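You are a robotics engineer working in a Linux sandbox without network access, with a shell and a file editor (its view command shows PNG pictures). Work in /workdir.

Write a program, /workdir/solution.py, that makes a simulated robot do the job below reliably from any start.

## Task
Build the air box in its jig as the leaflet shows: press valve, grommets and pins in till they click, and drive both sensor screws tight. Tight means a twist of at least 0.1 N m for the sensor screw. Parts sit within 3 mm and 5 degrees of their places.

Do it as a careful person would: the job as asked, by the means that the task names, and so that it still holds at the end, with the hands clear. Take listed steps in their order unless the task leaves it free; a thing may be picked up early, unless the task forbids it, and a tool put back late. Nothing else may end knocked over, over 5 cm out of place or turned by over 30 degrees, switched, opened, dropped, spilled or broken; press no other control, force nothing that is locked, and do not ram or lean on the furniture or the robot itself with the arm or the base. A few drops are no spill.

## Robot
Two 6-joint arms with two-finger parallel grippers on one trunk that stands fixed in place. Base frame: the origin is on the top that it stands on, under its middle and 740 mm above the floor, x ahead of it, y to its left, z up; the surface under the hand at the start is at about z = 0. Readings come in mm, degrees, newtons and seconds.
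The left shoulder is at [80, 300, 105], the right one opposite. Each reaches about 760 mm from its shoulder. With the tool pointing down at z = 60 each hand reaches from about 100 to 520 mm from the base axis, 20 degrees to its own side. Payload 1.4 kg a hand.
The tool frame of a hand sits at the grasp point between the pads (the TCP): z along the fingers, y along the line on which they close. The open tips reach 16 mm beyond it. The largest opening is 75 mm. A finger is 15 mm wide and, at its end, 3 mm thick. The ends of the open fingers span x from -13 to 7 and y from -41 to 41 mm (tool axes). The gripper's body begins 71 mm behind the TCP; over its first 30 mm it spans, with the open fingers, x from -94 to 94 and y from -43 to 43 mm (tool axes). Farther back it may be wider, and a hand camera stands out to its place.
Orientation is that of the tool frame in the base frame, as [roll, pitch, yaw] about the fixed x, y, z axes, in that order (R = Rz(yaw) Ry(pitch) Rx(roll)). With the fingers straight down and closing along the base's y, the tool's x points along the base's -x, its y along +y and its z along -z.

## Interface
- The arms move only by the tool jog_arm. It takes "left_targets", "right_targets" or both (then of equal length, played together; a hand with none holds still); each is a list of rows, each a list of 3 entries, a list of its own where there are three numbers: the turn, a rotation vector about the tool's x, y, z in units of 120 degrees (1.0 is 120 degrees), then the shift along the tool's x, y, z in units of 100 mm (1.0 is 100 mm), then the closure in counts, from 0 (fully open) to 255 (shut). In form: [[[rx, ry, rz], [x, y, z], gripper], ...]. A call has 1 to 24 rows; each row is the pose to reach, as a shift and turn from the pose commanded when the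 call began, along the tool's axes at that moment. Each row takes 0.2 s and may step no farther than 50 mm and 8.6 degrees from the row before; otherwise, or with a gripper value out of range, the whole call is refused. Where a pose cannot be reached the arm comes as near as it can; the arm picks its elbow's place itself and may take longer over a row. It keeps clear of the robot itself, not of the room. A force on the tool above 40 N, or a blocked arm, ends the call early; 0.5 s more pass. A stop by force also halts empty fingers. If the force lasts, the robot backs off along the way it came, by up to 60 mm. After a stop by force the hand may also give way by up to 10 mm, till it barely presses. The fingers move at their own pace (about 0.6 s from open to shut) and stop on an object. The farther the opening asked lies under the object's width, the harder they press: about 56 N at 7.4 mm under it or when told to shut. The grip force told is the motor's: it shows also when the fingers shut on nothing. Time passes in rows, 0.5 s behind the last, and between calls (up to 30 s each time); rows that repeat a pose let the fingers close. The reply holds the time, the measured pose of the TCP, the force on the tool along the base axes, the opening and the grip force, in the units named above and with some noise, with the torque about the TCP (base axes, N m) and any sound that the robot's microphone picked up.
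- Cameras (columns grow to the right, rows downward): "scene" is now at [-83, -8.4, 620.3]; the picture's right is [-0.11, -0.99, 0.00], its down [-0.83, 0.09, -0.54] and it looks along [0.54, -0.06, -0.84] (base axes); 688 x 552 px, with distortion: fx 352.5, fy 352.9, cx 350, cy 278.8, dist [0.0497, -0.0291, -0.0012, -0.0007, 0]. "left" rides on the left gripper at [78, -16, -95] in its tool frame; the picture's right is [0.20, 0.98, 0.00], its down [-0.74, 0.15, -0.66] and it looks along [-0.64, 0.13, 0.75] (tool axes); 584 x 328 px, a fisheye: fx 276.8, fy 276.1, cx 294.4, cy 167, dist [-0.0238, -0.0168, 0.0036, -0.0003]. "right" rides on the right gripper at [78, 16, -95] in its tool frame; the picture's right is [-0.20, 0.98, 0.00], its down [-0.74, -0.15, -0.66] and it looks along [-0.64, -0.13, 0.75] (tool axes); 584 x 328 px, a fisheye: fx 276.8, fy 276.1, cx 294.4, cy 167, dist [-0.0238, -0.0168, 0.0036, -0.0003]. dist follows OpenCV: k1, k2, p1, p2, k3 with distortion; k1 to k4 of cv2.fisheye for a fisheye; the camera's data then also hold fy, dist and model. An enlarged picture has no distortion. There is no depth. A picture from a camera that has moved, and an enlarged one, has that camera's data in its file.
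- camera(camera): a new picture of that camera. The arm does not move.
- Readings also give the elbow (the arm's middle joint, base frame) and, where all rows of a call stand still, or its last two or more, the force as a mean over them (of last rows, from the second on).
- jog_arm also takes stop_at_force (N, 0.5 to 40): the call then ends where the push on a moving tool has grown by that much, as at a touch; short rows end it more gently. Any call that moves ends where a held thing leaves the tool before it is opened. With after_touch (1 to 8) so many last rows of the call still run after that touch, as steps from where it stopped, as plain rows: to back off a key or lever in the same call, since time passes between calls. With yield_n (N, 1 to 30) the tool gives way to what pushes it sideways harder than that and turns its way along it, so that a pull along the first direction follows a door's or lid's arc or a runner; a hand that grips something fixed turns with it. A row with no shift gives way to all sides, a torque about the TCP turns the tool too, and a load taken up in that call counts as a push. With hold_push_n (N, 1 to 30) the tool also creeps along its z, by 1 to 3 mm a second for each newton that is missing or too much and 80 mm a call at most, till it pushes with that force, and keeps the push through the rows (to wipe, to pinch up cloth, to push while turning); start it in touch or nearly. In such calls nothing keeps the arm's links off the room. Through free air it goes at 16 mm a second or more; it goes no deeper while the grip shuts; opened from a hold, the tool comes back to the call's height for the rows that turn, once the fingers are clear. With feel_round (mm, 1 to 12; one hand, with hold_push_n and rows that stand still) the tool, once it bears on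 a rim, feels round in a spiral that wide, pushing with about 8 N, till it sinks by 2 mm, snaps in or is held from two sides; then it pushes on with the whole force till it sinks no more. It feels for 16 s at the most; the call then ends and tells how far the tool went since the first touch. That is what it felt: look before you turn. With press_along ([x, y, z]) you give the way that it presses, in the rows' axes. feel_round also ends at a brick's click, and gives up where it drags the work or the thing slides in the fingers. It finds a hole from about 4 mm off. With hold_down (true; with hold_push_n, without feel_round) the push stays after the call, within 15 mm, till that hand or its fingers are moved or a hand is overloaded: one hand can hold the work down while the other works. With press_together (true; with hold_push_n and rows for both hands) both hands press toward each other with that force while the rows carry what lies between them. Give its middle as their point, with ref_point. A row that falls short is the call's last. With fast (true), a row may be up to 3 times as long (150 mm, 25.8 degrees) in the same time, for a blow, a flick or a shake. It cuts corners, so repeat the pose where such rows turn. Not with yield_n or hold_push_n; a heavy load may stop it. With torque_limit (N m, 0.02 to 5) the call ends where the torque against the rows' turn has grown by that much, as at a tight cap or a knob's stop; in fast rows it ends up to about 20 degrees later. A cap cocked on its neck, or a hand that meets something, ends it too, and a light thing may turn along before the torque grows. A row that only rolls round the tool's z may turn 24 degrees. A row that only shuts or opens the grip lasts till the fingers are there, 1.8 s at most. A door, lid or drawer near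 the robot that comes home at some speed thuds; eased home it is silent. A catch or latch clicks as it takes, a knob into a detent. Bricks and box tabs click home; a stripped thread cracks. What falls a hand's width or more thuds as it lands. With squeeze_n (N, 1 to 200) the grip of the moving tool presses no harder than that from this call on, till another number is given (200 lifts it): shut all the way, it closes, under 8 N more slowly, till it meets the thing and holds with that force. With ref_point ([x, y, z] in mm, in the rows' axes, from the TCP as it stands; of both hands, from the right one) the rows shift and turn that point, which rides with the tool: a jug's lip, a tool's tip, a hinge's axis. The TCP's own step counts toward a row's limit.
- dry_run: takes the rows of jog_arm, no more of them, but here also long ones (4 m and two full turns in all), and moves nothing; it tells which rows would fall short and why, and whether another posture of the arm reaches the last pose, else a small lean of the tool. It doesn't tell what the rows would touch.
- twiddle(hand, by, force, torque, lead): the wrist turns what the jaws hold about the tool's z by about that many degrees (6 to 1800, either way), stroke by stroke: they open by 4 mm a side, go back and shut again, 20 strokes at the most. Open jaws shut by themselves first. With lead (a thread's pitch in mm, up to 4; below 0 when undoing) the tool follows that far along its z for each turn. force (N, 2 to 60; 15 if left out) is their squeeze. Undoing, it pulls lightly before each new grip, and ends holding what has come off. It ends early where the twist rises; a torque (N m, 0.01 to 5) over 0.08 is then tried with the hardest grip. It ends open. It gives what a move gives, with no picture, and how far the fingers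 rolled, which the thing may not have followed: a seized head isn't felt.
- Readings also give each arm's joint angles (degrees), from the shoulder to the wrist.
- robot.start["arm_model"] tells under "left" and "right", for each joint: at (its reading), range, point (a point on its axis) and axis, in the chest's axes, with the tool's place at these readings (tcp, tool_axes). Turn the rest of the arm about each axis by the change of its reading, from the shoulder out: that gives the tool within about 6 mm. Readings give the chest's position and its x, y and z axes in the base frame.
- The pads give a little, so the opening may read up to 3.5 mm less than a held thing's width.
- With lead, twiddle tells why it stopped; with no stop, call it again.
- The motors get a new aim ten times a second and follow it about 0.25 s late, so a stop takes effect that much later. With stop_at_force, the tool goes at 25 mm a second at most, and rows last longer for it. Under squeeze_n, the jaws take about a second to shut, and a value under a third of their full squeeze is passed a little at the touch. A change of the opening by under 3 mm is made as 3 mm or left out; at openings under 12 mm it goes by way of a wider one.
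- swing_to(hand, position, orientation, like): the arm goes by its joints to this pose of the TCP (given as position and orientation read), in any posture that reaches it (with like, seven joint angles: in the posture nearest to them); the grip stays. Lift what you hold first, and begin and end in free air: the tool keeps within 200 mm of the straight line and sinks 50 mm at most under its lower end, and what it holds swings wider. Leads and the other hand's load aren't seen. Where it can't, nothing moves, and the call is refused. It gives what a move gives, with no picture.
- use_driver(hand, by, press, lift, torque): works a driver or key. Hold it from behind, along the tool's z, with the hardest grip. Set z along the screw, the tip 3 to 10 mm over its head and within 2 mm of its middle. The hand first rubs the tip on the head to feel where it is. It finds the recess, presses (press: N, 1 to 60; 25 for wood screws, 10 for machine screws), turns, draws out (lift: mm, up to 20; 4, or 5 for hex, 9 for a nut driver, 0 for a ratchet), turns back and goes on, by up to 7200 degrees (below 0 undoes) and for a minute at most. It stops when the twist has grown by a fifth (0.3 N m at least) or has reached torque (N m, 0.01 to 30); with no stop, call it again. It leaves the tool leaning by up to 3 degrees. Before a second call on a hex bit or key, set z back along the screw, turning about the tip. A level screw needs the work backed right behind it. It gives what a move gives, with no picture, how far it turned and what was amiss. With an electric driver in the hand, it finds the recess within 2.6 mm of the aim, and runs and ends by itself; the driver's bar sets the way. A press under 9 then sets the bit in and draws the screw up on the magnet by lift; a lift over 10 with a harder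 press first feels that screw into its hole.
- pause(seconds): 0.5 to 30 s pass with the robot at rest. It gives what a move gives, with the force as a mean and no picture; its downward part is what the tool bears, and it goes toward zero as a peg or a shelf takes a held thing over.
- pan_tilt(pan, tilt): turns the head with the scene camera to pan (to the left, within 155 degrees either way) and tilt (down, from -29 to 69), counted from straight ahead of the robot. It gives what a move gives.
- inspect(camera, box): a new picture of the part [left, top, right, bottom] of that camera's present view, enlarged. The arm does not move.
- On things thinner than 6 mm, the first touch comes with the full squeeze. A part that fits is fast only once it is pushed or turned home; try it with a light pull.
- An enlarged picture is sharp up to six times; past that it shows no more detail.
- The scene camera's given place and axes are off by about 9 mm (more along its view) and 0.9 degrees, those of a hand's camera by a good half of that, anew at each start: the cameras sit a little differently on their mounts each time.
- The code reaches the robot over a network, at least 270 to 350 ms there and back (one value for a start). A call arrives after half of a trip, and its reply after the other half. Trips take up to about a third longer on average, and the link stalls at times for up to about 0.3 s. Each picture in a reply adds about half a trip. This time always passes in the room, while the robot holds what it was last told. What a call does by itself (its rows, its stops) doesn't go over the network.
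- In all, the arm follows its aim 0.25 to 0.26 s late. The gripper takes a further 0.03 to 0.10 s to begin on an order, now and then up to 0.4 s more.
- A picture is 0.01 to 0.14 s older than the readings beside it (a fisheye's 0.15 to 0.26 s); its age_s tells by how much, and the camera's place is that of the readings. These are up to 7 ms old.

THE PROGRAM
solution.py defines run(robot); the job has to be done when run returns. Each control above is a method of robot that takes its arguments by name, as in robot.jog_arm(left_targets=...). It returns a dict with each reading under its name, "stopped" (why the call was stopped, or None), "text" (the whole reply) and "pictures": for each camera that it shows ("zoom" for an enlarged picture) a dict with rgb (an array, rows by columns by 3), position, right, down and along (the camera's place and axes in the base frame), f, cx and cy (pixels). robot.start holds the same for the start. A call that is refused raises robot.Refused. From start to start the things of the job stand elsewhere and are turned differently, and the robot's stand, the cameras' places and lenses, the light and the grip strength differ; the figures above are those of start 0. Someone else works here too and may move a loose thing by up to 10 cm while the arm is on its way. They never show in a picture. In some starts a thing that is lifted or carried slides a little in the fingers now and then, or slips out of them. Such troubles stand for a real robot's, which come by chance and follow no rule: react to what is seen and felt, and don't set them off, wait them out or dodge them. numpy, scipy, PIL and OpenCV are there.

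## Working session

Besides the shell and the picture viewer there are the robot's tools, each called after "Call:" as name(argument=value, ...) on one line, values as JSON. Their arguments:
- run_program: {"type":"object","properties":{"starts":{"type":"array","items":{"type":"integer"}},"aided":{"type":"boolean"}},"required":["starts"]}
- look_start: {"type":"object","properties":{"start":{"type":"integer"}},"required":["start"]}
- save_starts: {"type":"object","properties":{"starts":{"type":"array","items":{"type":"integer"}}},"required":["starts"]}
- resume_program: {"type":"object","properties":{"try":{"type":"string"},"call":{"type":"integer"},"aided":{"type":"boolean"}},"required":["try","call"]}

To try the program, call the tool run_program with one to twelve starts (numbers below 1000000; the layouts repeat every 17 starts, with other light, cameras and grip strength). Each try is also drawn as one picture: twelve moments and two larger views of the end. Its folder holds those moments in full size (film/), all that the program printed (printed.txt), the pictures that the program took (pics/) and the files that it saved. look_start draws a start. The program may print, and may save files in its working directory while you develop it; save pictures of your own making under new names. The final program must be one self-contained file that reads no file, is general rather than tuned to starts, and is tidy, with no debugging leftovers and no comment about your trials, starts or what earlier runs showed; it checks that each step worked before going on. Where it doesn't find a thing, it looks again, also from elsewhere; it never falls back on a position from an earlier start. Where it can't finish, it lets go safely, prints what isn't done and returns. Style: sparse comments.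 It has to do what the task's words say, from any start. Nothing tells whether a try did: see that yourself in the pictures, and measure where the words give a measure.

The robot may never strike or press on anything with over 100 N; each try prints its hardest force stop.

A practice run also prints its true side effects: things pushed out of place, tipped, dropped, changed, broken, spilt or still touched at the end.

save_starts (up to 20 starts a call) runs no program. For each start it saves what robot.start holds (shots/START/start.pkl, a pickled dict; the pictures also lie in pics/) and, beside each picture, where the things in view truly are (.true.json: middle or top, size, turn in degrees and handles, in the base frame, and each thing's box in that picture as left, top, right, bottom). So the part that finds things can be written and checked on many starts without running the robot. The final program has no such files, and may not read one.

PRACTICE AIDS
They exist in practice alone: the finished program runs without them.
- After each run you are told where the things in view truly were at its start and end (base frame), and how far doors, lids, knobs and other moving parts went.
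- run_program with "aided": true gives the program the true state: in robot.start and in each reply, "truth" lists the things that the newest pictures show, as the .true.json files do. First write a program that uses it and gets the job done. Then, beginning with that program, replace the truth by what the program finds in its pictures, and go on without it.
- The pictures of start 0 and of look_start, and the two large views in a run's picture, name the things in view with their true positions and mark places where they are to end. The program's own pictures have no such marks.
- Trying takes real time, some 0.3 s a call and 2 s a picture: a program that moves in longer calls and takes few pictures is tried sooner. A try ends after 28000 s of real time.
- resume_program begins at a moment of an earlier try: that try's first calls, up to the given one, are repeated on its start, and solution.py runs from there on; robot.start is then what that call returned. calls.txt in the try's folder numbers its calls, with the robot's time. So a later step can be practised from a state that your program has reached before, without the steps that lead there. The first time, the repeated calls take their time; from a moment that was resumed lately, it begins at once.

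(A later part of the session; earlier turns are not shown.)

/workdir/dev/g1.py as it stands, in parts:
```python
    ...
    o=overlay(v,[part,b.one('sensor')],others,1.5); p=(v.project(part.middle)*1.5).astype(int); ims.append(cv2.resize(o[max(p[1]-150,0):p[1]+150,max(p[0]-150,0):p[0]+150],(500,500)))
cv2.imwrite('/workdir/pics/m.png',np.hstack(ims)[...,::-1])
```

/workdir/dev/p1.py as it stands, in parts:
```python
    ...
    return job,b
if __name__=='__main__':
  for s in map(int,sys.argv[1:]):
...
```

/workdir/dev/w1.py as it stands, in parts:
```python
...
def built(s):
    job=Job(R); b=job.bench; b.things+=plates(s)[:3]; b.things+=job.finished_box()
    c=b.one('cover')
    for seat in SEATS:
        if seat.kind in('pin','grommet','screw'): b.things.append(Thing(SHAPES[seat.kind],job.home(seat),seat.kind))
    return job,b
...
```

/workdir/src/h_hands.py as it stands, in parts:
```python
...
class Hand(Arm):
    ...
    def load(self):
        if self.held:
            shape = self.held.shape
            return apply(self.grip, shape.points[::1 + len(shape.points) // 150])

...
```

Call:
run_program(starts=[226,227,228,229,230,231,232,233,234,235,236,237])

```text
start 226: the program ran to its end; ended at 1144 s after 651 calls; force stops 0; side effects: none; picture: runs/043_start226/film.png
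truly, at the start (base frame, mm): compact housing middle [480.0, 544.0, 35.0], turned -90.0 degrees; panel filter middle [541.0, 113.0, 29.0], turned 108.0 degrees; compact cover middle [527.0, -119.0, 39.0], turned -172.0 degrees; plug-in sensor middle [169.0, 89.0, 24.0], turned 133.0 degrees; drain valve middle [375.0, 191.0, 21.0], turned -66.0 degrees; mount grommet middle [340.0, 253.0, 23.0], turned 173.0 degrees; mount grommet middle [80.0, 608.0, 11.0], turned 133.0 degrees; mount grommet middle [211.0, 220.0, 11.0], turned 60.0 degrees; locking pin middle [176.0, 565.0, 8.0], turned 136.0 degrees; locking pin middle [307.0, 680.0, 8.0], turned -158.0 degrees; locking pin middle [284.0, 237.0, 20.0], turned -11.0 degrees; sensor screw middle [372.0, 142.0, 16.0], turned -169.0 degrees; sensor screw middle [390.0, 6.0, 4.0], turned -75.0 degrees; stubby screwdriver middle [296.0, -155.0, 66.0], turned -87.0 degrees; boxed filter middle [730.0, -350.0, 65.0], turned -102.0 degrees; leaflet middle [755.0, 194.0, 133.0], turned -89.0 degrees
truly, at the end (base frame, mm): compact housing middle [337.0, 200.0, 47.0], turned -90.0 degrees; panel filter middle [337.0, 194.0, 82.0], turned 91.0 degrees; compact cover middle [527.0, -119.0, 39.0], turned -172.0 degrees; plug-in sensor middle [169.0, 89.0, 24.0], turned 133.0 degrees; drain valve middle [321.0, 240.0, 26.0], turned -157.0 degrees; mount grommet middle [336.0, 324.0, 67.0], turned 156.0 degrees; mount grommet middle [296.0, 76.0, 67.0], turned 41.0 degrees; mount grommet middle [372.0, 76.0, 67.0], turned 14.0 degrees; locking pin middle [180.0, 363.0, 8.0], turned -36.0 degrees; locking pin middle [176.0, 565.0, 8.0], turned 136.0 degrees; locking pin middle [307.0, 680.0, 8.0], turned -158.0 degrees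; locking pin middle [213.0, 441.0, 8.0], turned -45.0 degrees; sensor screw middle [180.0, -20.0, 4.0], turned 139.0 degrees; sensor screw middle [390.0, 6.0, 4.0], turned -75.0 degrees
Setback: the filter is not where it was
Setback: no filter is to be seen
Setback: no filter is to be seen
Setback: no filter is to be seen
Setback: no filter is to be seen
Setback: no filter is to be seen
Setback: no filter is to be seen
Setback: no filter is to be seen
Not done: fit the filter, fit the cover, fit the pin, fit the pin, fit the pin, fit the pin, fit the sensor, fit the screw, fit the screw, tighten a screw, tighten a screw, see that the box stands in its jig

start 227: the program ran to its end; ended at 2625 s after 1115 calls; force stops 0; side effects: none; picture: runs/043_start227/film.png
truly, at the start (base frame, mm): compact housing middle [477.0, 511.0, 35.0], turned -92.0 degrees; panel filter middle [524.0, 181.0, 29.0], turned -92.0 degrees; compact cover middle [494.0, -76.0, 39.0], turned -86.0 degrees; plug-in sensor middle [183.0, 84.0, 24.0], turned -63.0 degrees; drain valve middle [177.0, 172.0, 9.0], turned 107.0 degrees; mount grommet middle [384.0, 696.0, 11.0], turned -136.0 degrees; mount grommet middle [274.0, 373.0, 11.0], turned -168.0 degrees; mount grommet middle [100.0, 486.0, 11.0], turned 79.0 degrees; locking pin middle [192.0, 306.0, 8.0], turned -5.0 degrees; locking pin middle [266.0, 197.0, 20.0], turned -14.0 degrees; locking pin middle [208.0, 354.0, 8.0], turned -107.0 degrees; sensor screw middle [371.0, -37.0, 4.0], turned 15.0 degrees; sensor screw middle [309.0, 124.0, 16.0], turned -56.0 degrees; stubby screwdriver middle [296.0, -155.0, 66.0], turned -87.0 degrees; leaflet middle [706.0, 214.0, 133.0], turned -90.0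 degrees; boxed filter middle [730.0, -350.0, 65.0], turned -102.0 degrees
truly, at the end (base frame, mm): compact housing middle [337.0, 200.0, 47.0], turned -91.0 degrees; panel filter middle [336.0, 200.0, 66.0], turned -91.0 degrees; compact cover middle [335.0, 201.0, 115.0], turned -91.0 degrees; plug-in sensor middle [329.0, 230.0, 140.0], turned -92.0 degrees; mount grommet middle [371.0, 76.0, 67.0], turned 134.0 degrees; mount grommet middle [337.0, 324.0, 67.0], turned 147.0 degrees; mount grommet middle [295.0, 77.0, 67.0], turned -148.0 degrees; locking pin middle [414.0, 139.0, 87.0], turned -128.0 degrees; locking pin middle [256.0, 262.0, 87.0], turned -124.0 degrees; locking pin middle [416.0, 259.0, 87.0], turned 128.0 degrees; locking pin middle [254.0, 142.0, 87.0], turned 165.0 degrees; sensor screw middle [335.0, 206.0, 139.0], turned 155.0 degrees; sensor screw middle [336.0, 254.0, 139.0], turned 1.0 degrees
Setback: the valve is not where it was
The air box is built.

start 228: the program ran to its end; ended at 2873 s after 1202 calls; force stops 0; side effects: none; picture: runs/043_start228/film.png
truly, at the start (base frame, mm): compact housing middle [452.0, 248.0, 35.0], turned 94.0 degrees; panel filter middle [518.0, -160.0, 29.0], turned -89.0 degrees; compact cover middle [505.0, -455.0, 39.0], turned -91.0 degrees; plug-in sensor middle [133.0, -25.0, 11.0], turned 81.0 degrees; drain valve middle [577.0, 119.0, 9.0], turned -88.0 degrees; mount grommet middle [150.0, 75.0, 11.0], turned 132.0 degrees; mount grommet middle [156.0, 219.0, 11.0], turned 159.0 degrees; mount grommet middle [185.0, -10.0, 11.0], turned -174.0 degrees; locking pin middle [298.0, -42.0, 20.0], turned -52.0 degrees; locking pin middle [225.0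, 132.0, 8.0], turned -90.0 degrees; locking pin middle [319.0, -114.0, 20.0], turned 167.0 degrees; locking pin middle [517.0, 19.0, 8.0], turned 87.0 degrees; sensor screw middle [304.0, -151.0, 16.0], turned -30.0 degrees; sensor screw middle [174.0, -195.0, 4.0], turned -154.0 degrees; stubby screwdriver middle [296.0, -455.0, 66.0], turned -87.0 degrees; notebook middle [700.0, 400.0, 7.0], turned -81.0 degrees
truly, at the end (base frame, mm): compact housing middle [336.0, -101.0, 47.0], turned -91.0 degrees; panel filter middle [335.0, -102.0, 66.0], turned -91.0 degrees; compact cover middle [335.0, -101.0, 115.0], turned -91.0 degrees; plug-in sensor middle [329.0, -71.0, 140.0], turned -94.0 degrees; mount grommet middle [337.0, 23.0, 67.0], turned 86.0 degrees; mount grommet middle [295.0, -224.0, 67.0], turned 80.0 degrees; mount grommet middle [371.0, -225.0, 67.0], turned -144.0 degrees; locking pin middle [416.0, -42.0, 87.0], turned 137.0 degrees; locking pin middle [414.0, -162.0, 87.0], turned -174.0 degrees; locking pin middle [254.0, -160.0, 87.0], turned 155.0 degrees; locking pin middle [256.0, -40.0, 87.0], turned -176.0 degrees; sensor screw middle [336.0, -48.0, 139.0], turned -2.0 degrees; sensor screw middle [335.0, -96.0, 139.0], turned -138.0 degrees
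Setback: the arm would meet the robot
The air box is built.

start 229: the program ran to its end; ended at 2643 s after 1112 calls; force stops 0; side effects: none; picture: runs/043_start229/film.png
truly, at the start (base frame, mm): compact housing middle [482.0, 345.0, 35.0], turned -90.0 degrees; panel filter middle [521.0, -4.0, 29.0], turned -89.0 degrees; compact cover middle [567.0, -276.0, 39.0], turned -88.0 degrees; plug-in sensor middle [404.0, 136.0, 36.0], turned 158.0 degrees; mount grommet middle [270.0, 155.0, 23.0], turned 27.0 degrees; mount grommet middle [303.0, 90.0, 23.0], turned -115.0 degrees; mount grommet middle [338.0, 224.0, 14.0], turned -78.0 degrees; locking pin middle [230.0, 379.0, 8.0], turned 71.0 degrees; locking pin middle [366.0, 348.0, 8.0], turned -51.0 degrees; locking pin middle [270.0, 492.0, 8.0], turned -105.0 degrees; locking pin middle [366.0, 495.0, 8.0], turned 95.0 degrees; sensor screw middle [305.0, -13.0, 16.0], turned 178.0 degrees; sensor screw middle [314.0, -130.0, 4.0], turned -79.0 degrees; stubby screwdriver middle [296.0, -304.0, 66.0], turned -92.0 degrees; leaflet middle [733.0, 118.0, 133.0], turned -96.0 degrees; pen pot middle [780.0, -280.0, 49.0], turned -90.0 degrees
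truly, at the end (base frame, mm): compact housing middle [337.0, 49.0, 47.0], turned -90.0 degrees; panel filter middle [336.0, 49.0, 66.0], turned -90.0 degrees; compact cover middle [335.0, 49.0, 115.0], turned -91.0 degrees; plug-in sensor middle [330.0, 78.0, 140.0], turned -92.0 degrees; mount grommet middle [373.0, -75.0, 67.0], turned -4.0 degrees; mount grommet middle [336.0, 173.0, 67.0], turned -38.0 degrees; mount grommet middle [297.0, -75.0, 67.0], turned -158.0 degrees; locking pin middle [415.0, -11.0, 87.0], turned 65.0 degrees; locking pin middle [255.0, -11.0, 87.0], turned 161.0 degrees; locking pin middle [256.0, 109.0, 87.0], turned 166.0 degrees; locking pin middle [416.0, 109.0, 87.0], turned 71.0 degrees
The air box is built.

start 230: the program ran to its end; ended at 3126 s after 1325 calls; force stops 0; side effects: none; picture: runs/043_start230/film.png
truly, at the start (base frame, mm): compact housing middle [432.0, 145.0, 35.0], turned -90.0 degrees; panel filter middle [486.0, -272.0, 29.0], turned 104.0 degrees; compact cover middle [437.0, -510.0, 39.0], turned 168.0 degrees; plug-in sensor middle [265.0, -173.0, 36.0], turned 124.0 degrees; drain valve middle [237.0, -41.0, 21.0], turned -110.0 degrees; mount grommet middle [329.0, 334.0, 11.0], turned 8.0 degrees; mount grommet middle [476.0, -117.0, 11.0], turned 174.0 degrees; mount grommet middle [70.0, 133.0, 11.0], turned -34.0 degrees; locking pin middle [304.0, -73.0, 20.0], turned 176.0 degrees; locking pin middle [143.0, 1.0, 8.0], turned 9.0 degrees; locking pin middle [470.0, -19.0, 8.0], turned -175.0 degrees; locking pin middle [342.0, -22.0, 20.0], turned -17.0 degrees; sensor screw middle [272.0, -109.0, 16.0], turned 44.0 degrees; sensor screw middle [180.0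, -234.0, 4.0], turned -110.0 degrees; stubby screwdriver middle [246.0, -505.0, 66.0], turned -87.0 degrees; notebook middle [650.0, 350.0, 7.0], turned -81.0 degrees
truly, at the end (base frame, mm): compact housing middle [287.0, -149.0, 47.0], turned -91.0 degrees; panel filter middle [286.0, -149.0, 66.0], turned -91.0 degrees; compact cover middle [285.0, -148.0, 115.0], turned -91.0 degrees; plug-in sensor middle [280.0, -120.0, 140.0], turned -91.0 degrees; mount grommet middle [245.0, -273.0, 67.0], turned -128.0 degrees; mount grommet middle [287.0, -25.0, 67.0], turned -157.0 degrees; mount grommet middle [321.0, -274.0, 67.0], turned -126.0 degrees; locking pin middle [206.0, -88.0, 87.0], turned -137.0 degrees; locking pin middle [364.0, -210.0, 87.0], turned -107.0 degrees; locking pin middle [204.0, -208.0, 87.0], turned 118.0 degrees; locking pin middle [366.0, -90.0, 88.0], turned 18.0 degrees; sensor screw middle [285.0, -143.0, 139.0], turned 162.0 degrees; sensor screw middle [286.0, -95.0, 139.0], turned -22.0 degrees
Setback: the pin is not where it was
Setback: the cover does not go in
The air box is built.

start 231: the program ran to its end; ended at 9780 s after 4479 calls; force stops 4, the hardest at 40 N; side effects: none; picture: runs/043_start231/film.png
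truly, at the start (base frame, mm): compact housing middle [464.0, 220.0, 35.0], turned -92.0 degrees; panel filter middle [527.0, -58.0, 29.0], turned -180.0 degrees; compact cover middle [506.0, -460.0, 39.0], turned -165.0 degrees; plug-in sensor middle [299.0, -159.0, 36.0], turned 6.0 degrees; drain valve middle [288.0, -91.0, 21.0], turned 94.0 degrees; mount grommet middle [321.0, 409.0, 11.0], turned 59.0 degrees; mount grommet middle [379.0, -2.0, 23.0], turned -74.0 degrees; mount grommet middle [226.0, 58.0, 11.0], turned 172.0 degrees; locking pin middle [223.0, 344.0, 8.0], turned -147.0 degrees; locking pin middle [222.0, 220.0, 8.0], turned -18.0 degrees; locking pin middle [200.0, 257.0, 8.0], turned 96.0 degrees; locking pin middle [274.0, 334.0, 8.0], turned -16.0 degrees; sensor screw middle [111.0, -7.0, 4.0], turned 100.0 degrees; sensor screw middle [431.0, -288.0, 4.0], turned 133.0 degrees; stubby screwdriver middle [296.0, -455.0, 66.0], turned -87.0 degrees; notebook middle [700.0, 400.0, 7.0], turned -81.0 degrees
truly, at the end (base frame, mm): compact housing middle [337.0, -99.0, 47.0], turned -91.0 degrees; panel filter middle [334.0, -99.0, 66.0], turned -91.0 degrees; compact cover middle [335.0, -99.0, 115.0], turned -91.0 degrees; plug-in sensor middle [329.0, -70.0, 140.0], turned -93.0 degrees; mount grommet middle [295.0, -223.0, 67.0], turned -97.0 degrees; mount grommet middle [337.0, 25.0, 67.0], turned -56.0 degrees; mount grommet middle [371.0, -224.0, 67.0], turned 140.0 degrees; locking pin middle [256.0, -38.0, 87.0], turned 148.0 degrees; locking pin middle [414.0, -160.0, 88.0], turned -74.0 degrees; locking pin middle [254.0, -158.0, 88.0], turned 167.0 degrees; locking pin middle [416.0, -41.0, 87.0], turned 101.0 degrees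; sensor screw middle [335.0, -94.0, 139.0], turned 76.0 degrees; sensor screw middle [336.0, -46.0, 139.0], turned 91.0 degrees
Setback: the screw does not get tight
Setback: the screw does not get tight
Setback: the screw does not get tight
Setback: the screw does not get tight
Setback: the screw does not get tight
Setback: the screw does not get tight
Setback: the screw does not get tight
Setback: the screw does not get tight
The air box is built.

start 232: the program ran to its end; ended at 2666 s after 1140 calls; force stops 1, the hardest at 40 N; side effects: none; picture: runs/043_start232/film.png
truly, at the start (base frame, mm): compact housing middle [432.0, 145.0, 35.0], turned -90.0 degrees; panel filter middle [511.0, -119.0, 29.0], turned -84.0 degrees; compact cover middle [496.0, -452.0, 39.0], turned 7.0 degrees; plug-in sensor middle [151.0, -475.0, 24.0], turned 47.0 degrees; drain valve middle [301.0, -101.0, 21.0], turned 71.0 degrees; mount grommet middle [118.0, -8.0, 11.0], turned -62.0 degrees; mount grommet middle [265.0, 346.0, 11.0], turned 38.0 degrees; mount grommet middle [147.0, 107.0, 11.0], turned -143.0 degrees; locking pin middle [242.0, -53.0, 20.0], turned -149.0 degrees; locking pin middle [163.0, 227.0, 8.0], turned 70.0 degrees; locking pin middle [343.0, -76.0, 20.0], turned -110.0 degrees; locking pin middle [234.0, 285.0, 8.0], turned 148.0 degrees; sensor screw middle [422.0, -254.0, 4.0], turned -134.0 degrees; sensor screw middle [310.0, -215.0, 16.0], turned -70.0 degrees; stubby screwdriver middle [246.0, -505.0, 66.0], turned -87.0 degrees; notebook middle [650.0, 350.0, 7.0], turned -81.0 degrees
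truly, at the end (base frame, mm): compact housing middle [286.0, -150.0, 47.0], turned -91.0 degrees; panel filter middle [285.0, -151.0, 66.0], turned -91.0 degrees; compact cover middle [285.0, -150.0, 115.0], turned -91.0 degrees; plug-in sensor middle [280.0, -122.0, 140.0], turned -91.0 degrees; mount grommet middle [321.0, -275.0, 67.0], turned -78.0 degrees; mount grommet middle [245.0, -274.0, 67.0], turned 6.0 degrees; mount grommet middle [287.0, -26.0, 67.0], turned 7.0 degrees; locking pin middle [204.0, -209.0, 88.0], turned 176.0 degrees; locking pin middle [206.0, -89.0, 88.0], turned -173.0 degrees; locking pin middle [366.0, -92.0, 87.0], turned -73.0 degrees; locking pin middle [364.0, -212.0, 87.0], turned -99.0 degrees; sensor screw middle [285.0, -145.0, 139.0], turned 129.0 degrees; sensor screw middle [286.0, -97.0, 139.0], turned 82.0 degrees
The air box is built.

start 233: the program ran to its end; ended at 2341 s after 1039 calls; force stops 0; side effects: none; picture: runs/043_start233/film.png
truly, at the start (base frame, mm): compact housing middle [447.0, 120.0, 35.0], turned -91.0 degrees; panel filter middle [518.0, -220.0, 29.0], turned -6.0 degrees; compact cover middle [502.0, -550.0, 39.0], turned -84.0 degrees; plug-in sensor middle [140.0, -458.0, 24.0], turned 85.0 degrees; drain valve middle [320.0, -144.0, 21.0], turned 31.0 degrees; mount grommet middle [216.0, 173.0, 11.0], turned -100.0 degrees; mount grommet middle [183.0, -136.0, 11.0], turned -141.0 degrees; mount grommet middle [608.0, -64.0, 11.0], turned -78.0 degrees; locking pin middle [197.0, 240.0, 8.0], turned 179.0 degrees; locking pin middle [304.0, -96.0, 20.0], turned -98.0 degrees; locking pin middle [464.0, -75.0, 8.0], turned 127.0 degrees; locking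 pin middle [172.0, 93.0, 8.0], turned 41.0 degrees; sensor screw middle [353.0, -206.0, 16.0], turned 153.0 degrees; sensor screw middle [220.0, -354.0, 4.0], turned 37.0 degrees; stubby screwdriver middle [296.0, -555.0, 66.0], turned -87.0 degrees; notebook middle [700.0, 300.0, 7.0], turned -81.0 degrees
truly, at the end (base frame, mm): compact housing middle [336.0, -201.0, 47.0], turned -91.0 degrees; panel filter middle [335.0, -201.0, 66.0], turned 89.0 degrees; compact cover middle [335.0, -200.0, 115.0], turned -91.0 degrees; plug-in sensor middle [330.0, -171.0, 140.0], turned -91.0 degrees; mount grommet middle [337.0, -77.0, 67.0], turned -87.0 degrees; mount grommet middle [295.0, -324.0, 67.0], turned -142.0 degrees; mount grommet middle [371.0, -325.0, 67.0], turned -63.0 degrees; locking pin middle [414.0, -262.0, 87.0], turned -110.0 degrees; locking pin middle [416.0, -142.0, 87.0], turned 164.0 degrees; locking pin middle [256.0, -139.0, 87.0], turned -179.0 degrees; locking pin middle [254.0, -259.0, 87.0], turned 103.0 degrees; sensor screw middle [336.0, -147.0, 139.0], turned 73.0 degrees; sensor screw middle [336.0, -195.0, 139.0], turned -158.0 degrees
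Setback: the pin is not where it was
The air box is built.

start 234: the program ran to its end; ended at 2662 s after 1160 calls; force stops 0; side effects: none; picture: runs/043_start234/film.png
truly, at the start (base frame, mm): compact housing middle [482.0, 195.0, 35.0], turned -90.0 degrees; panel filter middle [517.0, -162.0, 29.0], turned 82.0 degrees; compact cover middle [526.0, -473.0, 39.0], turned -169.0 degrees; plug-in sensor middle [165.0, -127.0, 24.0], turned -71.0 degrees; drain valve middle [388.0, 261.0, 9.0], turned -101.0 degrees; mount grommet middle [151.0, 185.0, 11.0], turned 99.0 degrees; mount grommet middle [163.0, -44.0, 11.0], turned 39.0 degrees; mount grommet middle [332.0, -169.0, 23.0], turned -129.0 degrees; locking pin middle [255.0, 373.0, 8.0], turned -13.0 degrees; locking pin middle [335.0, -36.0, 20.0], turned -48.0 degrees; locking pin middle [203.0, 119.0, 8.0], turned 93.0 degrees; locking pin middle [257.0, 8.0, 20.0], turned -144.0 degrees; sensor screw middle [248.0, -234.0, 16.0], turned 68.0 degrees; sensor screw middle [419.0, -323.0, 4.0], turned -136.0 degrees; stubby screwdriver middle [296.0, -455.0, 66.0], turned -87.0 degrees; notebook middle [700.0, 400.0, 7.0], turned -81.0 degrees
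truly, at the end (base frame, mm): compact housing middle [337.0, -99.0, 47.0], turned -91.0 degrees; panel filter middle [335.0, -99.0, 66.0], turned 89.0 degrees; compact cover middle [336.0, -98.0, 115.0], turned -91.0 degrees; plug-in sensor middle [330.0, -69.0, 140.0], turned -91.0 degrees; drain valve middle [321.0, -59.0, 26.0], turned 5.0 degrees; mount grommet middle [296.0, -223.0, 67.0], turned 39.0 degrees; mount grommet middle [337.0, 25.0, 67.0], turned 69.0 degrees; mount grommet middle [372.0, -224.0, 67.0], turned 33.0 degrees; locking pin middle [415.0, -160.0, 87.0], turned -90.0 degrees; locking pin middle [256.0, -38.0, 87.0], turned -174.0 degrees; locking pin middle [255.0, -158.0, 87.0], turned 120.0 degrees; locking pin middle [416.0, -40.0, 87.0], turned 49.0 degrees; sensor screw middle [336.0, -93.0, 139.0], turned -147.0 degrees; sensor screw middle [337.0, -45.0, 139.0], turned 61.0 degrees
Setback: the pin is not where it was
Setback: the valve is not where it was
The air box is built.

start 235: the program ran to its end; ended at 2715 s after 1186 calls; force stops 0; side effects: none; picture: runs/043_start235/film.png
truly, at the start (base frame, mm): compact housing middle [482.0, 195.0, 35.0], turned -90.0 degrees; panel filter middle [513.0, -154.0, 29.0], turned -93.0 degrees; compact cover middle [499.0, -482.0, 39.0], turned -32.0 degrees; plug-in sensor middle [119.0, -136.0, 24.0], turned 166.0 degrees; drain valve middle [302.0, -154.0, 21.0], turned -66.0 degrees; mount grommet middle [203.0, 141.0, 11.0], turned -168.0 degrees; mount grommet middle [382.0, -28.0, 23.0], turned 28.0 degrees; locking pin middle [259.0, 74.0, 8.0], turned 130.0 degrees; locking pin middle [334.0, 69.0, 8.0], turned -103.0 degrees; locking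 pin middle [167.0, 229.0, 8.0], turned 84.0 degrees; locking pin middle [371.0, -150.0, 20.0], turned 25.0 degrees; sensor screw middle [297.0, -21.0, 16.0], turned 123.0 degrees; sensor screw middle [163.0, -33.0, 4.0], turned -77.0 degrees; stubby screwdriver middle [296.0, -455.0, 66.0], turned -87.0 degrees; notebook middle [700.0, 400.0, 7.0], turned -81.0 degrees; leaflet middle [704.0, -75.0, 133.0], turned -89.0 degrees
truly, at the end (base frame, mm): compact housing middle [337.0, -99.0, 47.0], turned -91.0 degrees; panel filter middle [335.0, -99.0, 66.0], turned -90.0 degrees; compact cover middle [335.0, -98.0, 115.0], turned -91.0 degrees; plug-in sensor middle [329.0, -70.0, 140.0], turned -91.0 degrees; mount grommet middle [372.0, -224.0, 67.0], turned 175.0 degrees; mount grommet middle [337.0, 25.0, 67.0], turned 73.0 degrees; mount grommet middle [296.0, -223.0, 67.0], turned 128.0 degrees; locking pin middle [415.0, -160.0, 88.0], turned 158.0 degrees; locking pin middle [256.0, -38.0, 87.0], turned 113.0 degrees; locking pin middle [416.0, -40.0, 87.0], turned 103.0 degrees; locking pin middle [255.0, -158.0, 87.0], turned 155.0 degrees; sensor screw middle [335.0, -93.0, 139.0], turned 140.0 degrees; sensor screw middle [336.0, -45.0, 139.0], turned 78.0 degrees
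Setback: stopped in row 20 (left hand): the arm was blocked (arm near the robot's body); the commanded pose is now the measured one
The air box is built.

start 236: the program ran to its end; ended at 2982 s after 1300 calls; force stops 0; side effects: none; picture: runs/043_start236/film.png
truly, at the start (base frame, mm): compact housing middle [482.0, 195.0, 35.0], turned -90.0 degrees; panel filter middle [509.0, -117.0, 29.0], turned -71.0 degrees; compact cover middle [470.0, -415.0, 39.0], turned 44.0 degrees; plug-in sensor middle [360.0, -169.0, 36.0], turned -13.0 degrees; drain valve middle [202.0, 333.0, 9.0], turned -150.0 degrees; mount grommet middle [339.0, 426.0, 11.0], turned 155.0 degrees; mount grommet middle [299.0, -4.0, 23.0], turned 43.0 degrees; mount grommet middle [209.0, -29.0, 11.0], turned -52.0 degrees; locking pin middle [219.0, 21.0, 8.0], turned 118.0 degrees; locking pin middle [357.0, -112.0, 20.0], turned -43.0 degrees; locking pin middle [174.0, 143.0, 8.0], turned 112.0 degrees; locking pin middle [324.0, 358.0, 8.0], turned 11.0 degrees; sensor screw middle [294.0, -139.0, 16.0], turned 15.0 degrees; sensor screw middle [175.0, -250.0, 4.0], turned 143.0 degrees; stubby screwdriver middle [296.0, -455.0, 66.0], turned -87.0 degrees; notebook middle [700.0, 400.0, 7.0], turned -81.0 degrees
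truly, at the end (base frame, mm): compact housing middle [337.0, -100.0, 47.0], turned -91.0 degrees; panel filter middle [336.0, -100.0, 66.0], turned -91.0 degrees; compact cover middle [336.0, -99.0, 115.0], turned -91.0 degrees; plug-in sensor middle [330.0, -71.0, 140.0], turned -91.0 degrees; mount grommet middle [337.0, 24.0, 67.0], turned 80.0 degrees; mount grommet middle [295.0, -224.0, 67.0], turned 30.0 degrees; mount grommet middle [371.0, -225.0, 67.0], turned 66.0 degrees; locking pin middle [414.0, -161.0, 87.0], turned -123.0 degrees; locking pin middle [256.0, -39.0, 87.0], turned 158.0 degrees; locking pin middle [254.0, -159.0, 88.0], turned 180.0 degrees; locking pin middle [416.0, -41.0, 87.0], turned 74.0 degrees; sensor screw middle [336.0, -46.0, 139.0], turned 40.0 degrees; sensor screw middle [336.0, -94.0, 139.0], turned -132.0 degrees
Setback: the screw is not where it was
Setback: the cover is not where it was
Setback: the cover is not where it was
Setback: the cover is not where it was
Setback: the cover is not where it was
Setback: the cover is not where it was
Setback: the cover is not where it was
Setback: the cover is not where it was
The air box is built.

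start 237: the program ran to its end; ended at 2496 s after 1100 calls; force stops 0; side effects: none; picture: runs/043_start237/film.png
truly, at the start (base frame, mm): compact housing middle [461.0, 115.0, 35.0], turned -89.0 degrees; panel filter middle [551.0, -144.0, 29.0], turned -84.0 degrees; compact cover middle [493.0, -443.0, 39.0], turned 114.0 degrees; plug-in sensor middle [420.0, -211.0, 36.0], turned -88.0 degrees; drain valve middle [199.0, 53.0, 9.0], turned -11.0 degrees; mount grommet middle [56.0, 109.0, 11.0], turned 52.0 degrees; mount grommet middle [126.0, -147.0, 11.0], turned 5.0 degrees; mount grommet middle [168.0, 233.0, 11.0], turned -28.0 degrees; locking pin middle [438.0, -70.0, 8.0], turned 111.0 degrees; locking pin middle [299.0, -31.0, 8.0], turned 163.0 degrees; locking pin middle [290.0, -208.0, 20.0], turned 161.0 degrees; locking pin middle [287.0, -125.0, 20.0], turned 178.0 degrees; sensor screw middle [209.0, -389.0, 4.0], turned 137.0 degrees; sensor screw middle [156.0, -255.0, 4.0], turned 160.0 degrees; stubby screwdriver middle [296.0, -555.0, 66.0], turned -87.0 degrees; notebook middle [700.0, 300.0, 7.0], turned -81.0 degrees
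truly, at the end (base frame, mm): compact housing middle [337.0, -199.0, 47.0], turned -91.0 degrees; panel filter middle [336.0, -199.0, 66.0], turned -91.0 degrees; compact cover middle [335.0, -200.0, 115.0], turned -91.0 degrees; plug-in sensor middle [329.0, -171.0, 140.0], turned -91.0 degrees; mount grommet middle [295.0, -323.0, 67.0], turned -53.0 degrees; mount grommet middle [337.0, -75.0, 67.0], turned 64.0 degrees; mount grommet middle [371.0, -324.0, 67.0], turned -103.0 degrees; locking pin middle [414.0, -261.0, 87.0], turned -90.0 degrees; locking pin middle [254.0, -258.0, 87.0], turned 145.0 degrees; locking pin middle [256.0, -138.0, 87.0], turned 176.0 degrees; locking pin middle [416.0, -141.0, 87.0], turned 146.0 degrees
The air box is built.
```

```bash
cd /workdir && ls runs/043_start231 runs/043_start231/film && cat runs/043_start231/printed.txt | tail -20; ls runs/043_start226/pics | wc -l
```

```text
runs/043_start231:
calls.txt
film
film.png
pics
printed.txt
solution.py

runs/043_start231/film:
00_0s.png
01_114s.png
02_504s.png
03_950s.png
04_1448s.png
05_2195s.png
06_3320s.png
07_4083s.png
08_5017s.png
09_6167s.png
10_8404s.png
11_9780s.png
Setback: the screw does not get tight
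Setback: the screw does not get tight
Setback: the screw does not get tight
Setback: the screw does not get tight
Setback: the screw does not get tight
Setback: the screw does not get tight
Setback: the screw does not get tight
Setback: the screw does not get tight
The air box is built.
640
```

View /workdir/runs/043_start226/film.png

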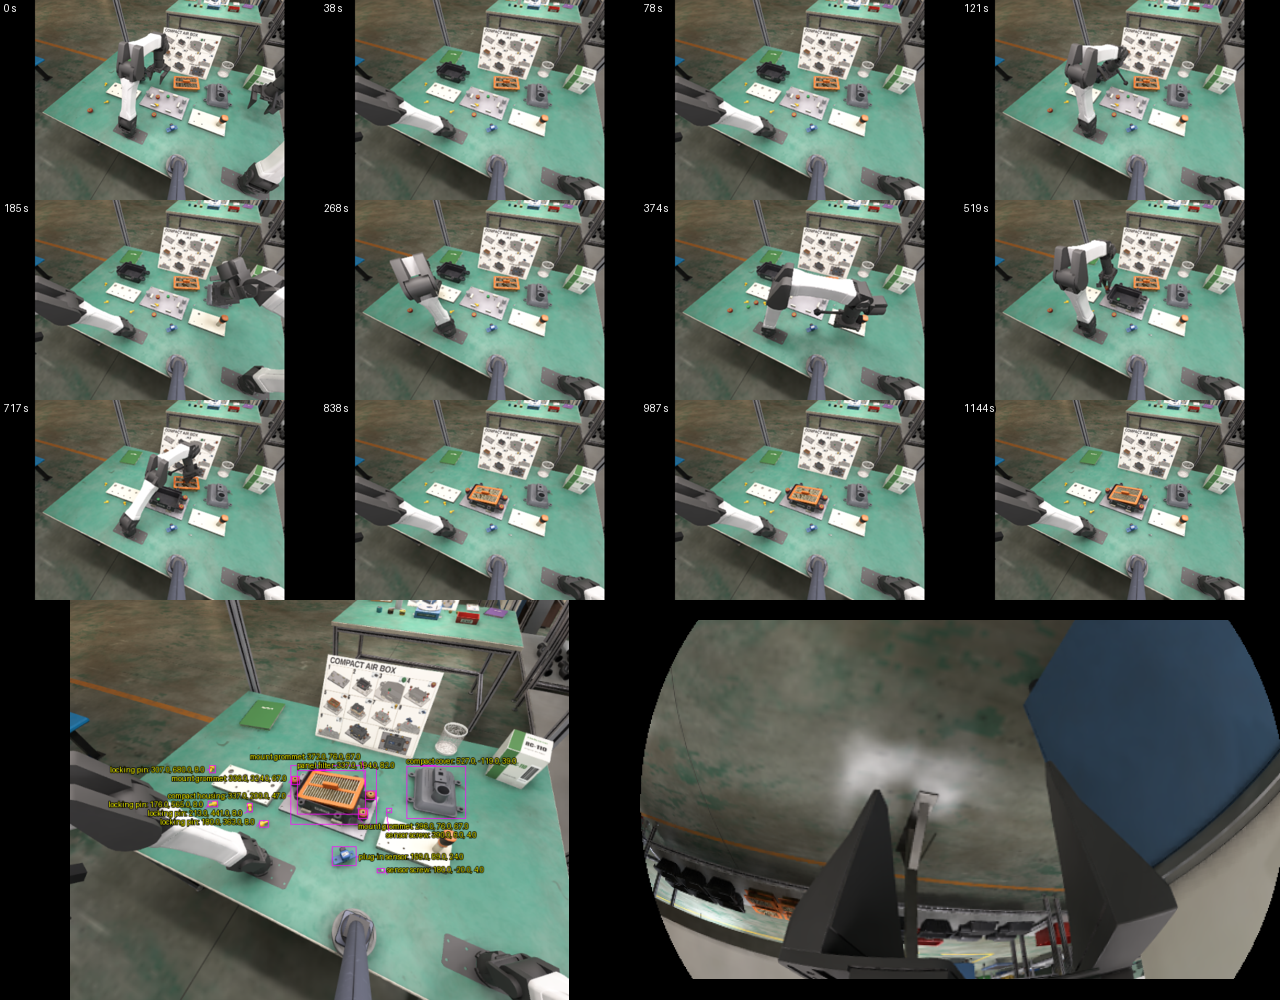

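```bash
cd /workdir && for d in runs/043_*; do echo $d start $(stat -c %y $d/solution.py | cut -c12-19) end $(stat -c %y $d/film.png | cut -c12-19); done; stat -c '%y %n' solution.py sol_v14.py; cmp solution.py runs/043_start237/solution.py && echo same
```

```text
runs/043_start226 start 05:33:34 end 00:00:00
runs/043_start227 start 05:32:25 end 00:00:00
runs/043_start228 start 05:33:00 end 00:00:00
runs/043_start229 start 05:32:25 end 00:00:00
runs/043_start230 start 05:33:00 end 00:00:00
runs/043_start231 start 05:32:47 end 00:00:00
runs/043_start232 start 05:33:34 end 00:00:00
runs/043_start233 start 05:32:26 end 00:00:00
runs/043_start234 start 05:33:00 end 00:00:00
runs/043_start235 start 05:33:21 end 00:00:00
runs/043_start236 start 05:33:32 end 00:00:00
runs/043_start237 start 05:32:16 end 00:00:00
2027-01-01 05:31:33.772452230 +0000 solution.py
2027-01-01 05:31:34.279090940 +0000 sol_v14.py
same
```

```bash
cd /workdir && for d in runs/043_*; do echo $d dir $(stat -c %y $d | cut -c1-19) calls $(stat -c %z $d/calls.txt | cut -c12-19) film $(stat -c %z $d/film.png | cut -c12-19); done
```

```text
runs/043_start226 dir 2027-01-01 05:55:05 calls 05:55:05 film 05:55:05
runs/043_start227 dir 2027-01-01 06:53:00 calls 06:52:59 film 06:52:59
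runs/043_start228 dir 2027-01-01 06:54:19 calls 06:54:18 film 06:54:18
runs/043_start229 dir 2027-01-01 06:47:09 calls 06:47:09 film 06:47:09
runs/043_start230 dir 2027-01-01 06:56:59 calls 06:56:59 film 06:56:59
runs/043_start231 dir 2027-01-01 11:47:49 calls 11:47:49 film 11:47:49
runs/043_start232 dir 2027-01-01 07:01:54 calls 07:01:54 film 07:01:54
runs/043_start233 dir 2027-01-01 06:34:05 calls 06:34:05 film 06:34:05
runs/043_start234 dir 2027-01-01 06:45:24 calls 06:45:24 film 06:45:24
runs/043_start235 dir 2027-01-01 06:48:57 calls 06:48:57 film 06:48:57
runs/043_start236 dir 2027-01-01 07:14:43 calls 07:14:42 film 07:14:42
runs/043_start237 dir 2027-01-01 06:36:51 calls 06:36:51 film 06:36:51
```

```bash
cd /workdir
cat > dev/tl.py <<'E'
import sys,glob,os,json
run=sorted(glob.glob(f'/workdir/runs/*_start{sys.argv[1]}'))[-1]
L=[l.split() for l in open(run+'/calls.txt') if l[0].isdigit() or l.strip()[0].isdigit()]
files=sorted(glob.glob(run+'/pics/*_zoom.png'),key=lambda f:int(os.path.basename(f).split('_')[0]))
ins=[int(l[0]) for l in L if l[3]=='inspect']
F=dict(zip(ins[::-1],files[::-1]))
a,b=int(sys.argv[2]),int(sys.argv[3]); out=[]; n=0
for l in L:
    c=int(l[0])
    if not a<=c<=b: continue
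    if l[3]=='inspect':
        p=json.load(open(F[c][:-4]+'.json')); head=p['position'][2]>560 and abs(p['position'][1])<40
        if n: out.append(f'j{n}')
        n=0; out.append(f"{'H' if head else 'p'}{c}" if head and p['f']<450 or not head and (not out or out[-1][0]!='p') else '')
        if not out[-1]: out.pop()
    elif l[3]=='jog_arm': n+=1
    elif l[3]=='swing_to': out.append('S')
print(*out,f'j{n}')
E
python3 dev/tl.py 231 880 1750; echo; python3 dev/tl.py 231 880 4500 | tr ' ' '\n' | grep H | tr '\n' ' '; echo; echo; python3 dev/tl.py 231 4150 4500; echo; python3 dev/tl.py 233 800 1100
```

```text
j8 p889 j1 p893 S j68 p965 j1 p969 S S j16 p990 j1 p994 S S S j16 p1016 j1 p1020 S S j25 p1050 j1 p1054 S S S j16 p1076 j1 p1080 S S j16 p1101 j1 p1105 S S j16 p1126 j1 p1130 S S S j16 p1152 j1 p1156 S S S S S j38 p1202 j1 p1206 S S S S j35 p1248 j1 p1252 S S S j18 p1276 j1 p1280 S S S j17 H1303 j3 p1308 j1 p1312 S S j19 p1336 j1 p1340 S S j16 p1361 j1 p1365 S S S j17 p1388 j1 p1392 S S S j17 p1415 j1 p1419 S j17 p1440 j1 p1444 S S S j18 p1468 j1 p1472 S S S j21 p1499 j1 p1503 S S j22 p1530 j1 p1534 S S j18 p1557 j1 p1561 S S S j23 p1590 j1 p1594 S S S j18 p1618 j1 p1622 S S S j16 p1644 j1 p1648 S S S j15 p1669 j1 p1673 S S j26 H1704 j3 p1709 j1 p1713 S j35

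H1303 H1704 H2157 H2588 H3003 H3384 H3813 H4420 H4479 

S S j46 p4199 j1 p4203 j25 p4231 j1 p4235 S S S j25 p4266 j1 p4270 S S S S j29 p4306 j1 p4310 S S j19 p4334 j1 p4338 j50 p4391 j1 p4395 j22 H4420 j3 p4425 j1 p4429 S j13 p4446 j1 p4450 j20 p4473 j3 H4479 j0

j18 p819 j1 p823 j38 p864 j1 p868 j25 p896 j1 p900 j1 p904 j30 p937 j1 p941 j47 p991 j1 p995 j35 p1033 j3 H1039 j0
```

```bash
cd /workdir && cat > dev/last.py <<'E'
import sys,glob,os,json,cv2,numpy as np
def pics(s):
    run=sorted(glob.glob(f'/workdir/runs/*_start{s}'))[-1]
    L=[l.split() for l in open(run+'/calls.txt') if l.strip()[0].isdigit()]
    files=sorted(glob.glob(run+'/pics/*_zoom.png'),key=lambda f:int(os.path.basename(f).split('_')[0]))
    ins=[int(l[0]) for l in L if l[3]=='inspect']
    return [(c,f,json.load(open(f[:-4]+'.json'))) for c,f in list(zip(ins[::-1],files[::-1]))[::-1]]
def mont(items,cols,size,out='/workdir/pics/m.png',crop=1.):
    T=[]
    for tag,f in items:
        im=cv2.imread(f); h,w=im.shape[:2]; r=int(min(h,w)*crop/2); im=cv2.resize(im[h//2-r:h//2+r,w//2-r:w//2+r],(size,size),interpolation=cv2.INTER_AREA)
        cv2.putText(im,str(tag),(4,16),0,.55,(0,255,255),2); T.append(im)
    T+=[0*T[0]]*(-len(T)%cols)
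    cv2.imwrite(out,np.vstack([np.hstack(T[i:i+cols]) for i in range(0,len(T),cols)]))
hand=lambda p: not(p['position'][2]>560 and abs(p['position'][1])<40)
if __name__=='__main__':
    mont([(f'{s}:{c}',f) for s in sys.argv[1:] for c,f,p in [x for x in pics(s) if hand(x[2])][-1:]],4,380)
E
python3 dev/last.py 227 228 229 230 231 232 233 234 235 236 237
```

```text
(no output)
```

View /workdir/pics/m.png

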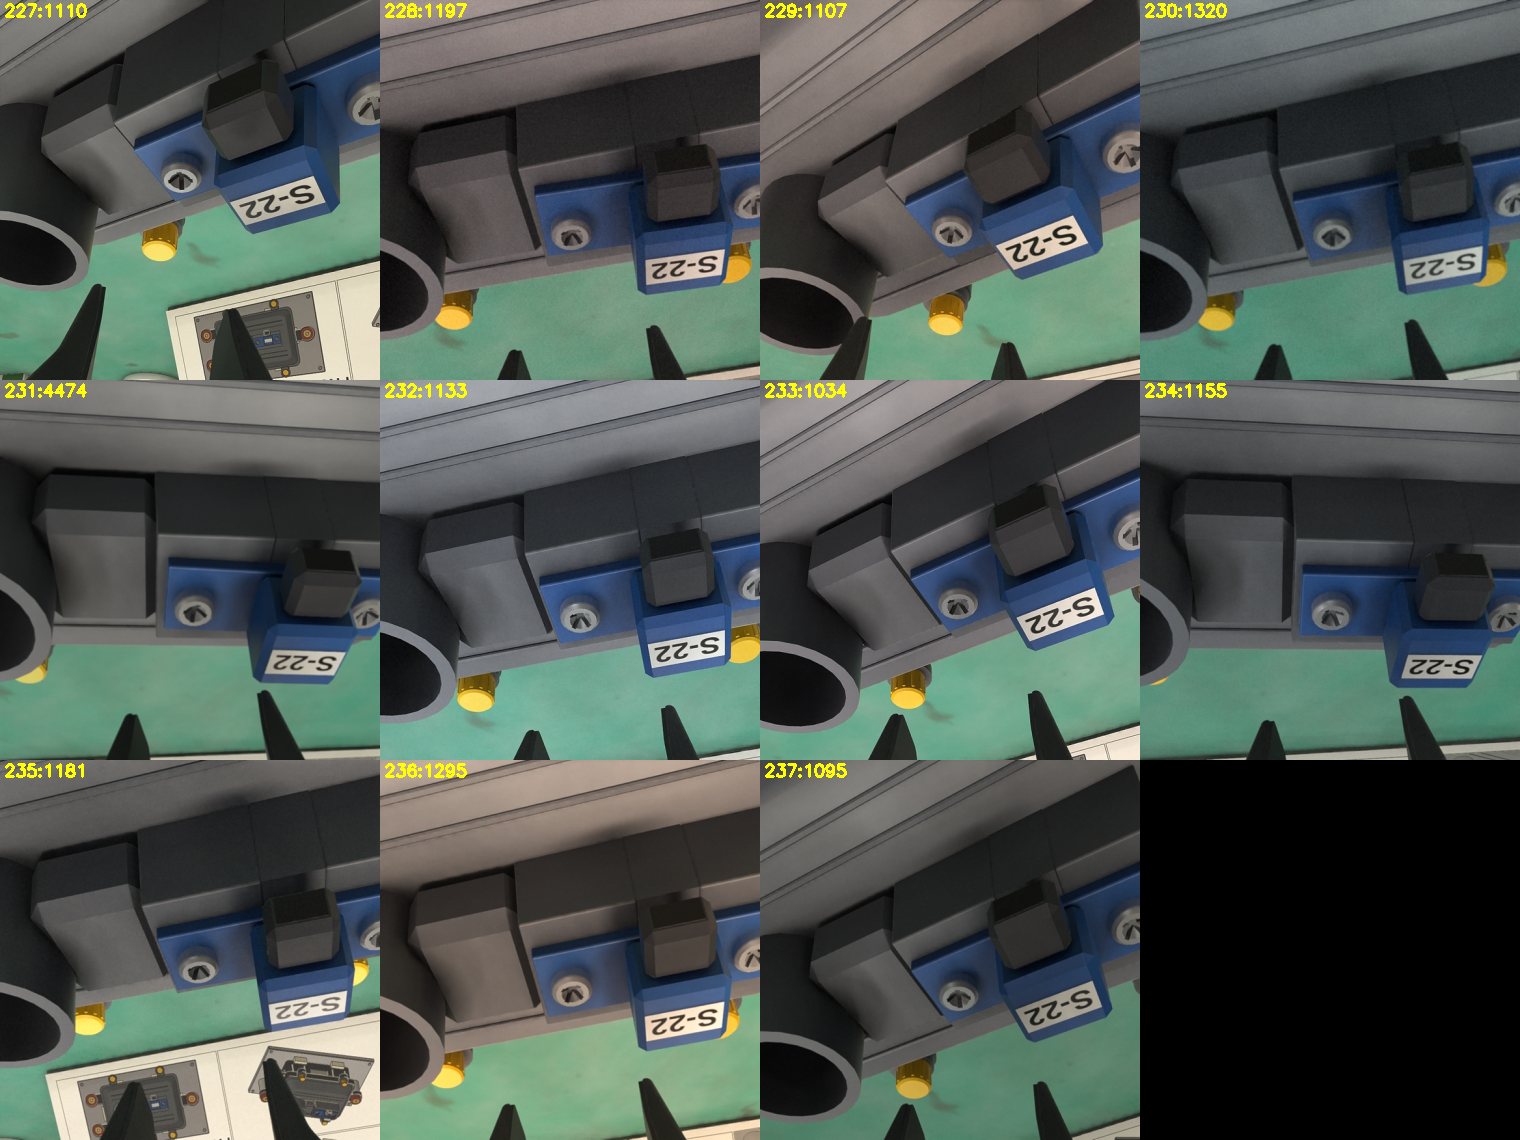

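```bash
cd /workdir/dev && cat > _t.py <<'E'
from last import *
P=[x for x in pics(231) if hand(x[2]) and x[0]>880]
Z=[x for x in P if x[2]['f']>600]
print(len(Z))
idx=list(range(0,12))+list(range(12,len(Z),9))+[len(Z)-3,len(Z)-2]
mont([(Z[i][0],Z[i][1]) for i in idx][:42],7,220,crop=.6)
for i in idx[:16]: print(Z[i][0],np.round(Z[i][2]['position']),np.round(Z[i][2]['along'],2))
E
python3 _t.py; sed -n '989,1020p' ../runs/043_start231/calls.txt | tr '\n' ';'
```

```text
228
890 [ 237. -108.  250.] [ 0.85  0.35 -0.41]
894 [ 324. -157.  260.] [ 0.16  0.77 -0.61]
966 [ 244. -101.  272.] [ 0.76  0.31 -0.57]
970 [ 329. -155.  254.] [ 0.08  0.78 -0.62]
991 [ 247. -100.  267.] [ 0.77  0.3  -0.57]
995 [ 334. -154.  254.] [ 0.1   0.78 -0.62]
1017 [250. -99. 267.] [ 0.78  0.31 -0.55]
1021 [ 326. -156.  255.] [ 0.15  0.77 -0.62]
1051 [ 249. -100.  266.] [ 0.77  0.3  -0.56]
1055 [ 331. -158.  257.] [ 0.1   0.78 -0.61]
1077 [250. -99. 264.] [ 0.77  0.3  -0.56]
1081 [ 331. -157.  260.] [ 0.11  0.78 -0.61]
1102 [ 250. -100.  270.] [ 0.78  0.32 -0.54]
1253 [ 332. -157.  260.] [ 0.09  0.79 -0.6 ]
1389 [ 250. -101.  269.] [ 0.78  0.31 -0.54]
1504 [ 332. -159.  256.] [ 0.09  0.78 -0.62]
989 2159.5 s jog_arm;990 2159.8 s inspect;991 2160.9 s inspect;992 2163.2 s dry_run;993 2167.1 s jog_arm;994 2167.4 s inspect;995 2168.6 s inspect;996 2170.9 s jog_arm;997 2172.9 s jog_arm;998 2174.9 s jog_arm;999 2176.6 s jog_arm;1000 2178.6 s jog_arm;1001 2181.6 s jog_arm;1002 2183.2 s jog_arm;1003 2185.2 s jog_arm;1004 2188.0 s jog_arm;1005 2189.0 s swing_to;1006 2192.2 s jog_arm;1007 2194.8 s jog_arm;1008 2195.8 s swing_to;1009 2198.6 s jog_arm;1010 2201.3 s jog_arm;1011 2202.4 s swing_to;1012 2204.0 s jog_arm;1013 2206.2 s jog_arm;1014 2206.7 s dry_run;1015 2210.7 s jog_arm;1016 2211.0 s inspect;1017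 2212.1 s inspect;1018 2214.2 s dry_run;1019 2218.0 s jog_arm;1020 2218.3 s inspect;
```

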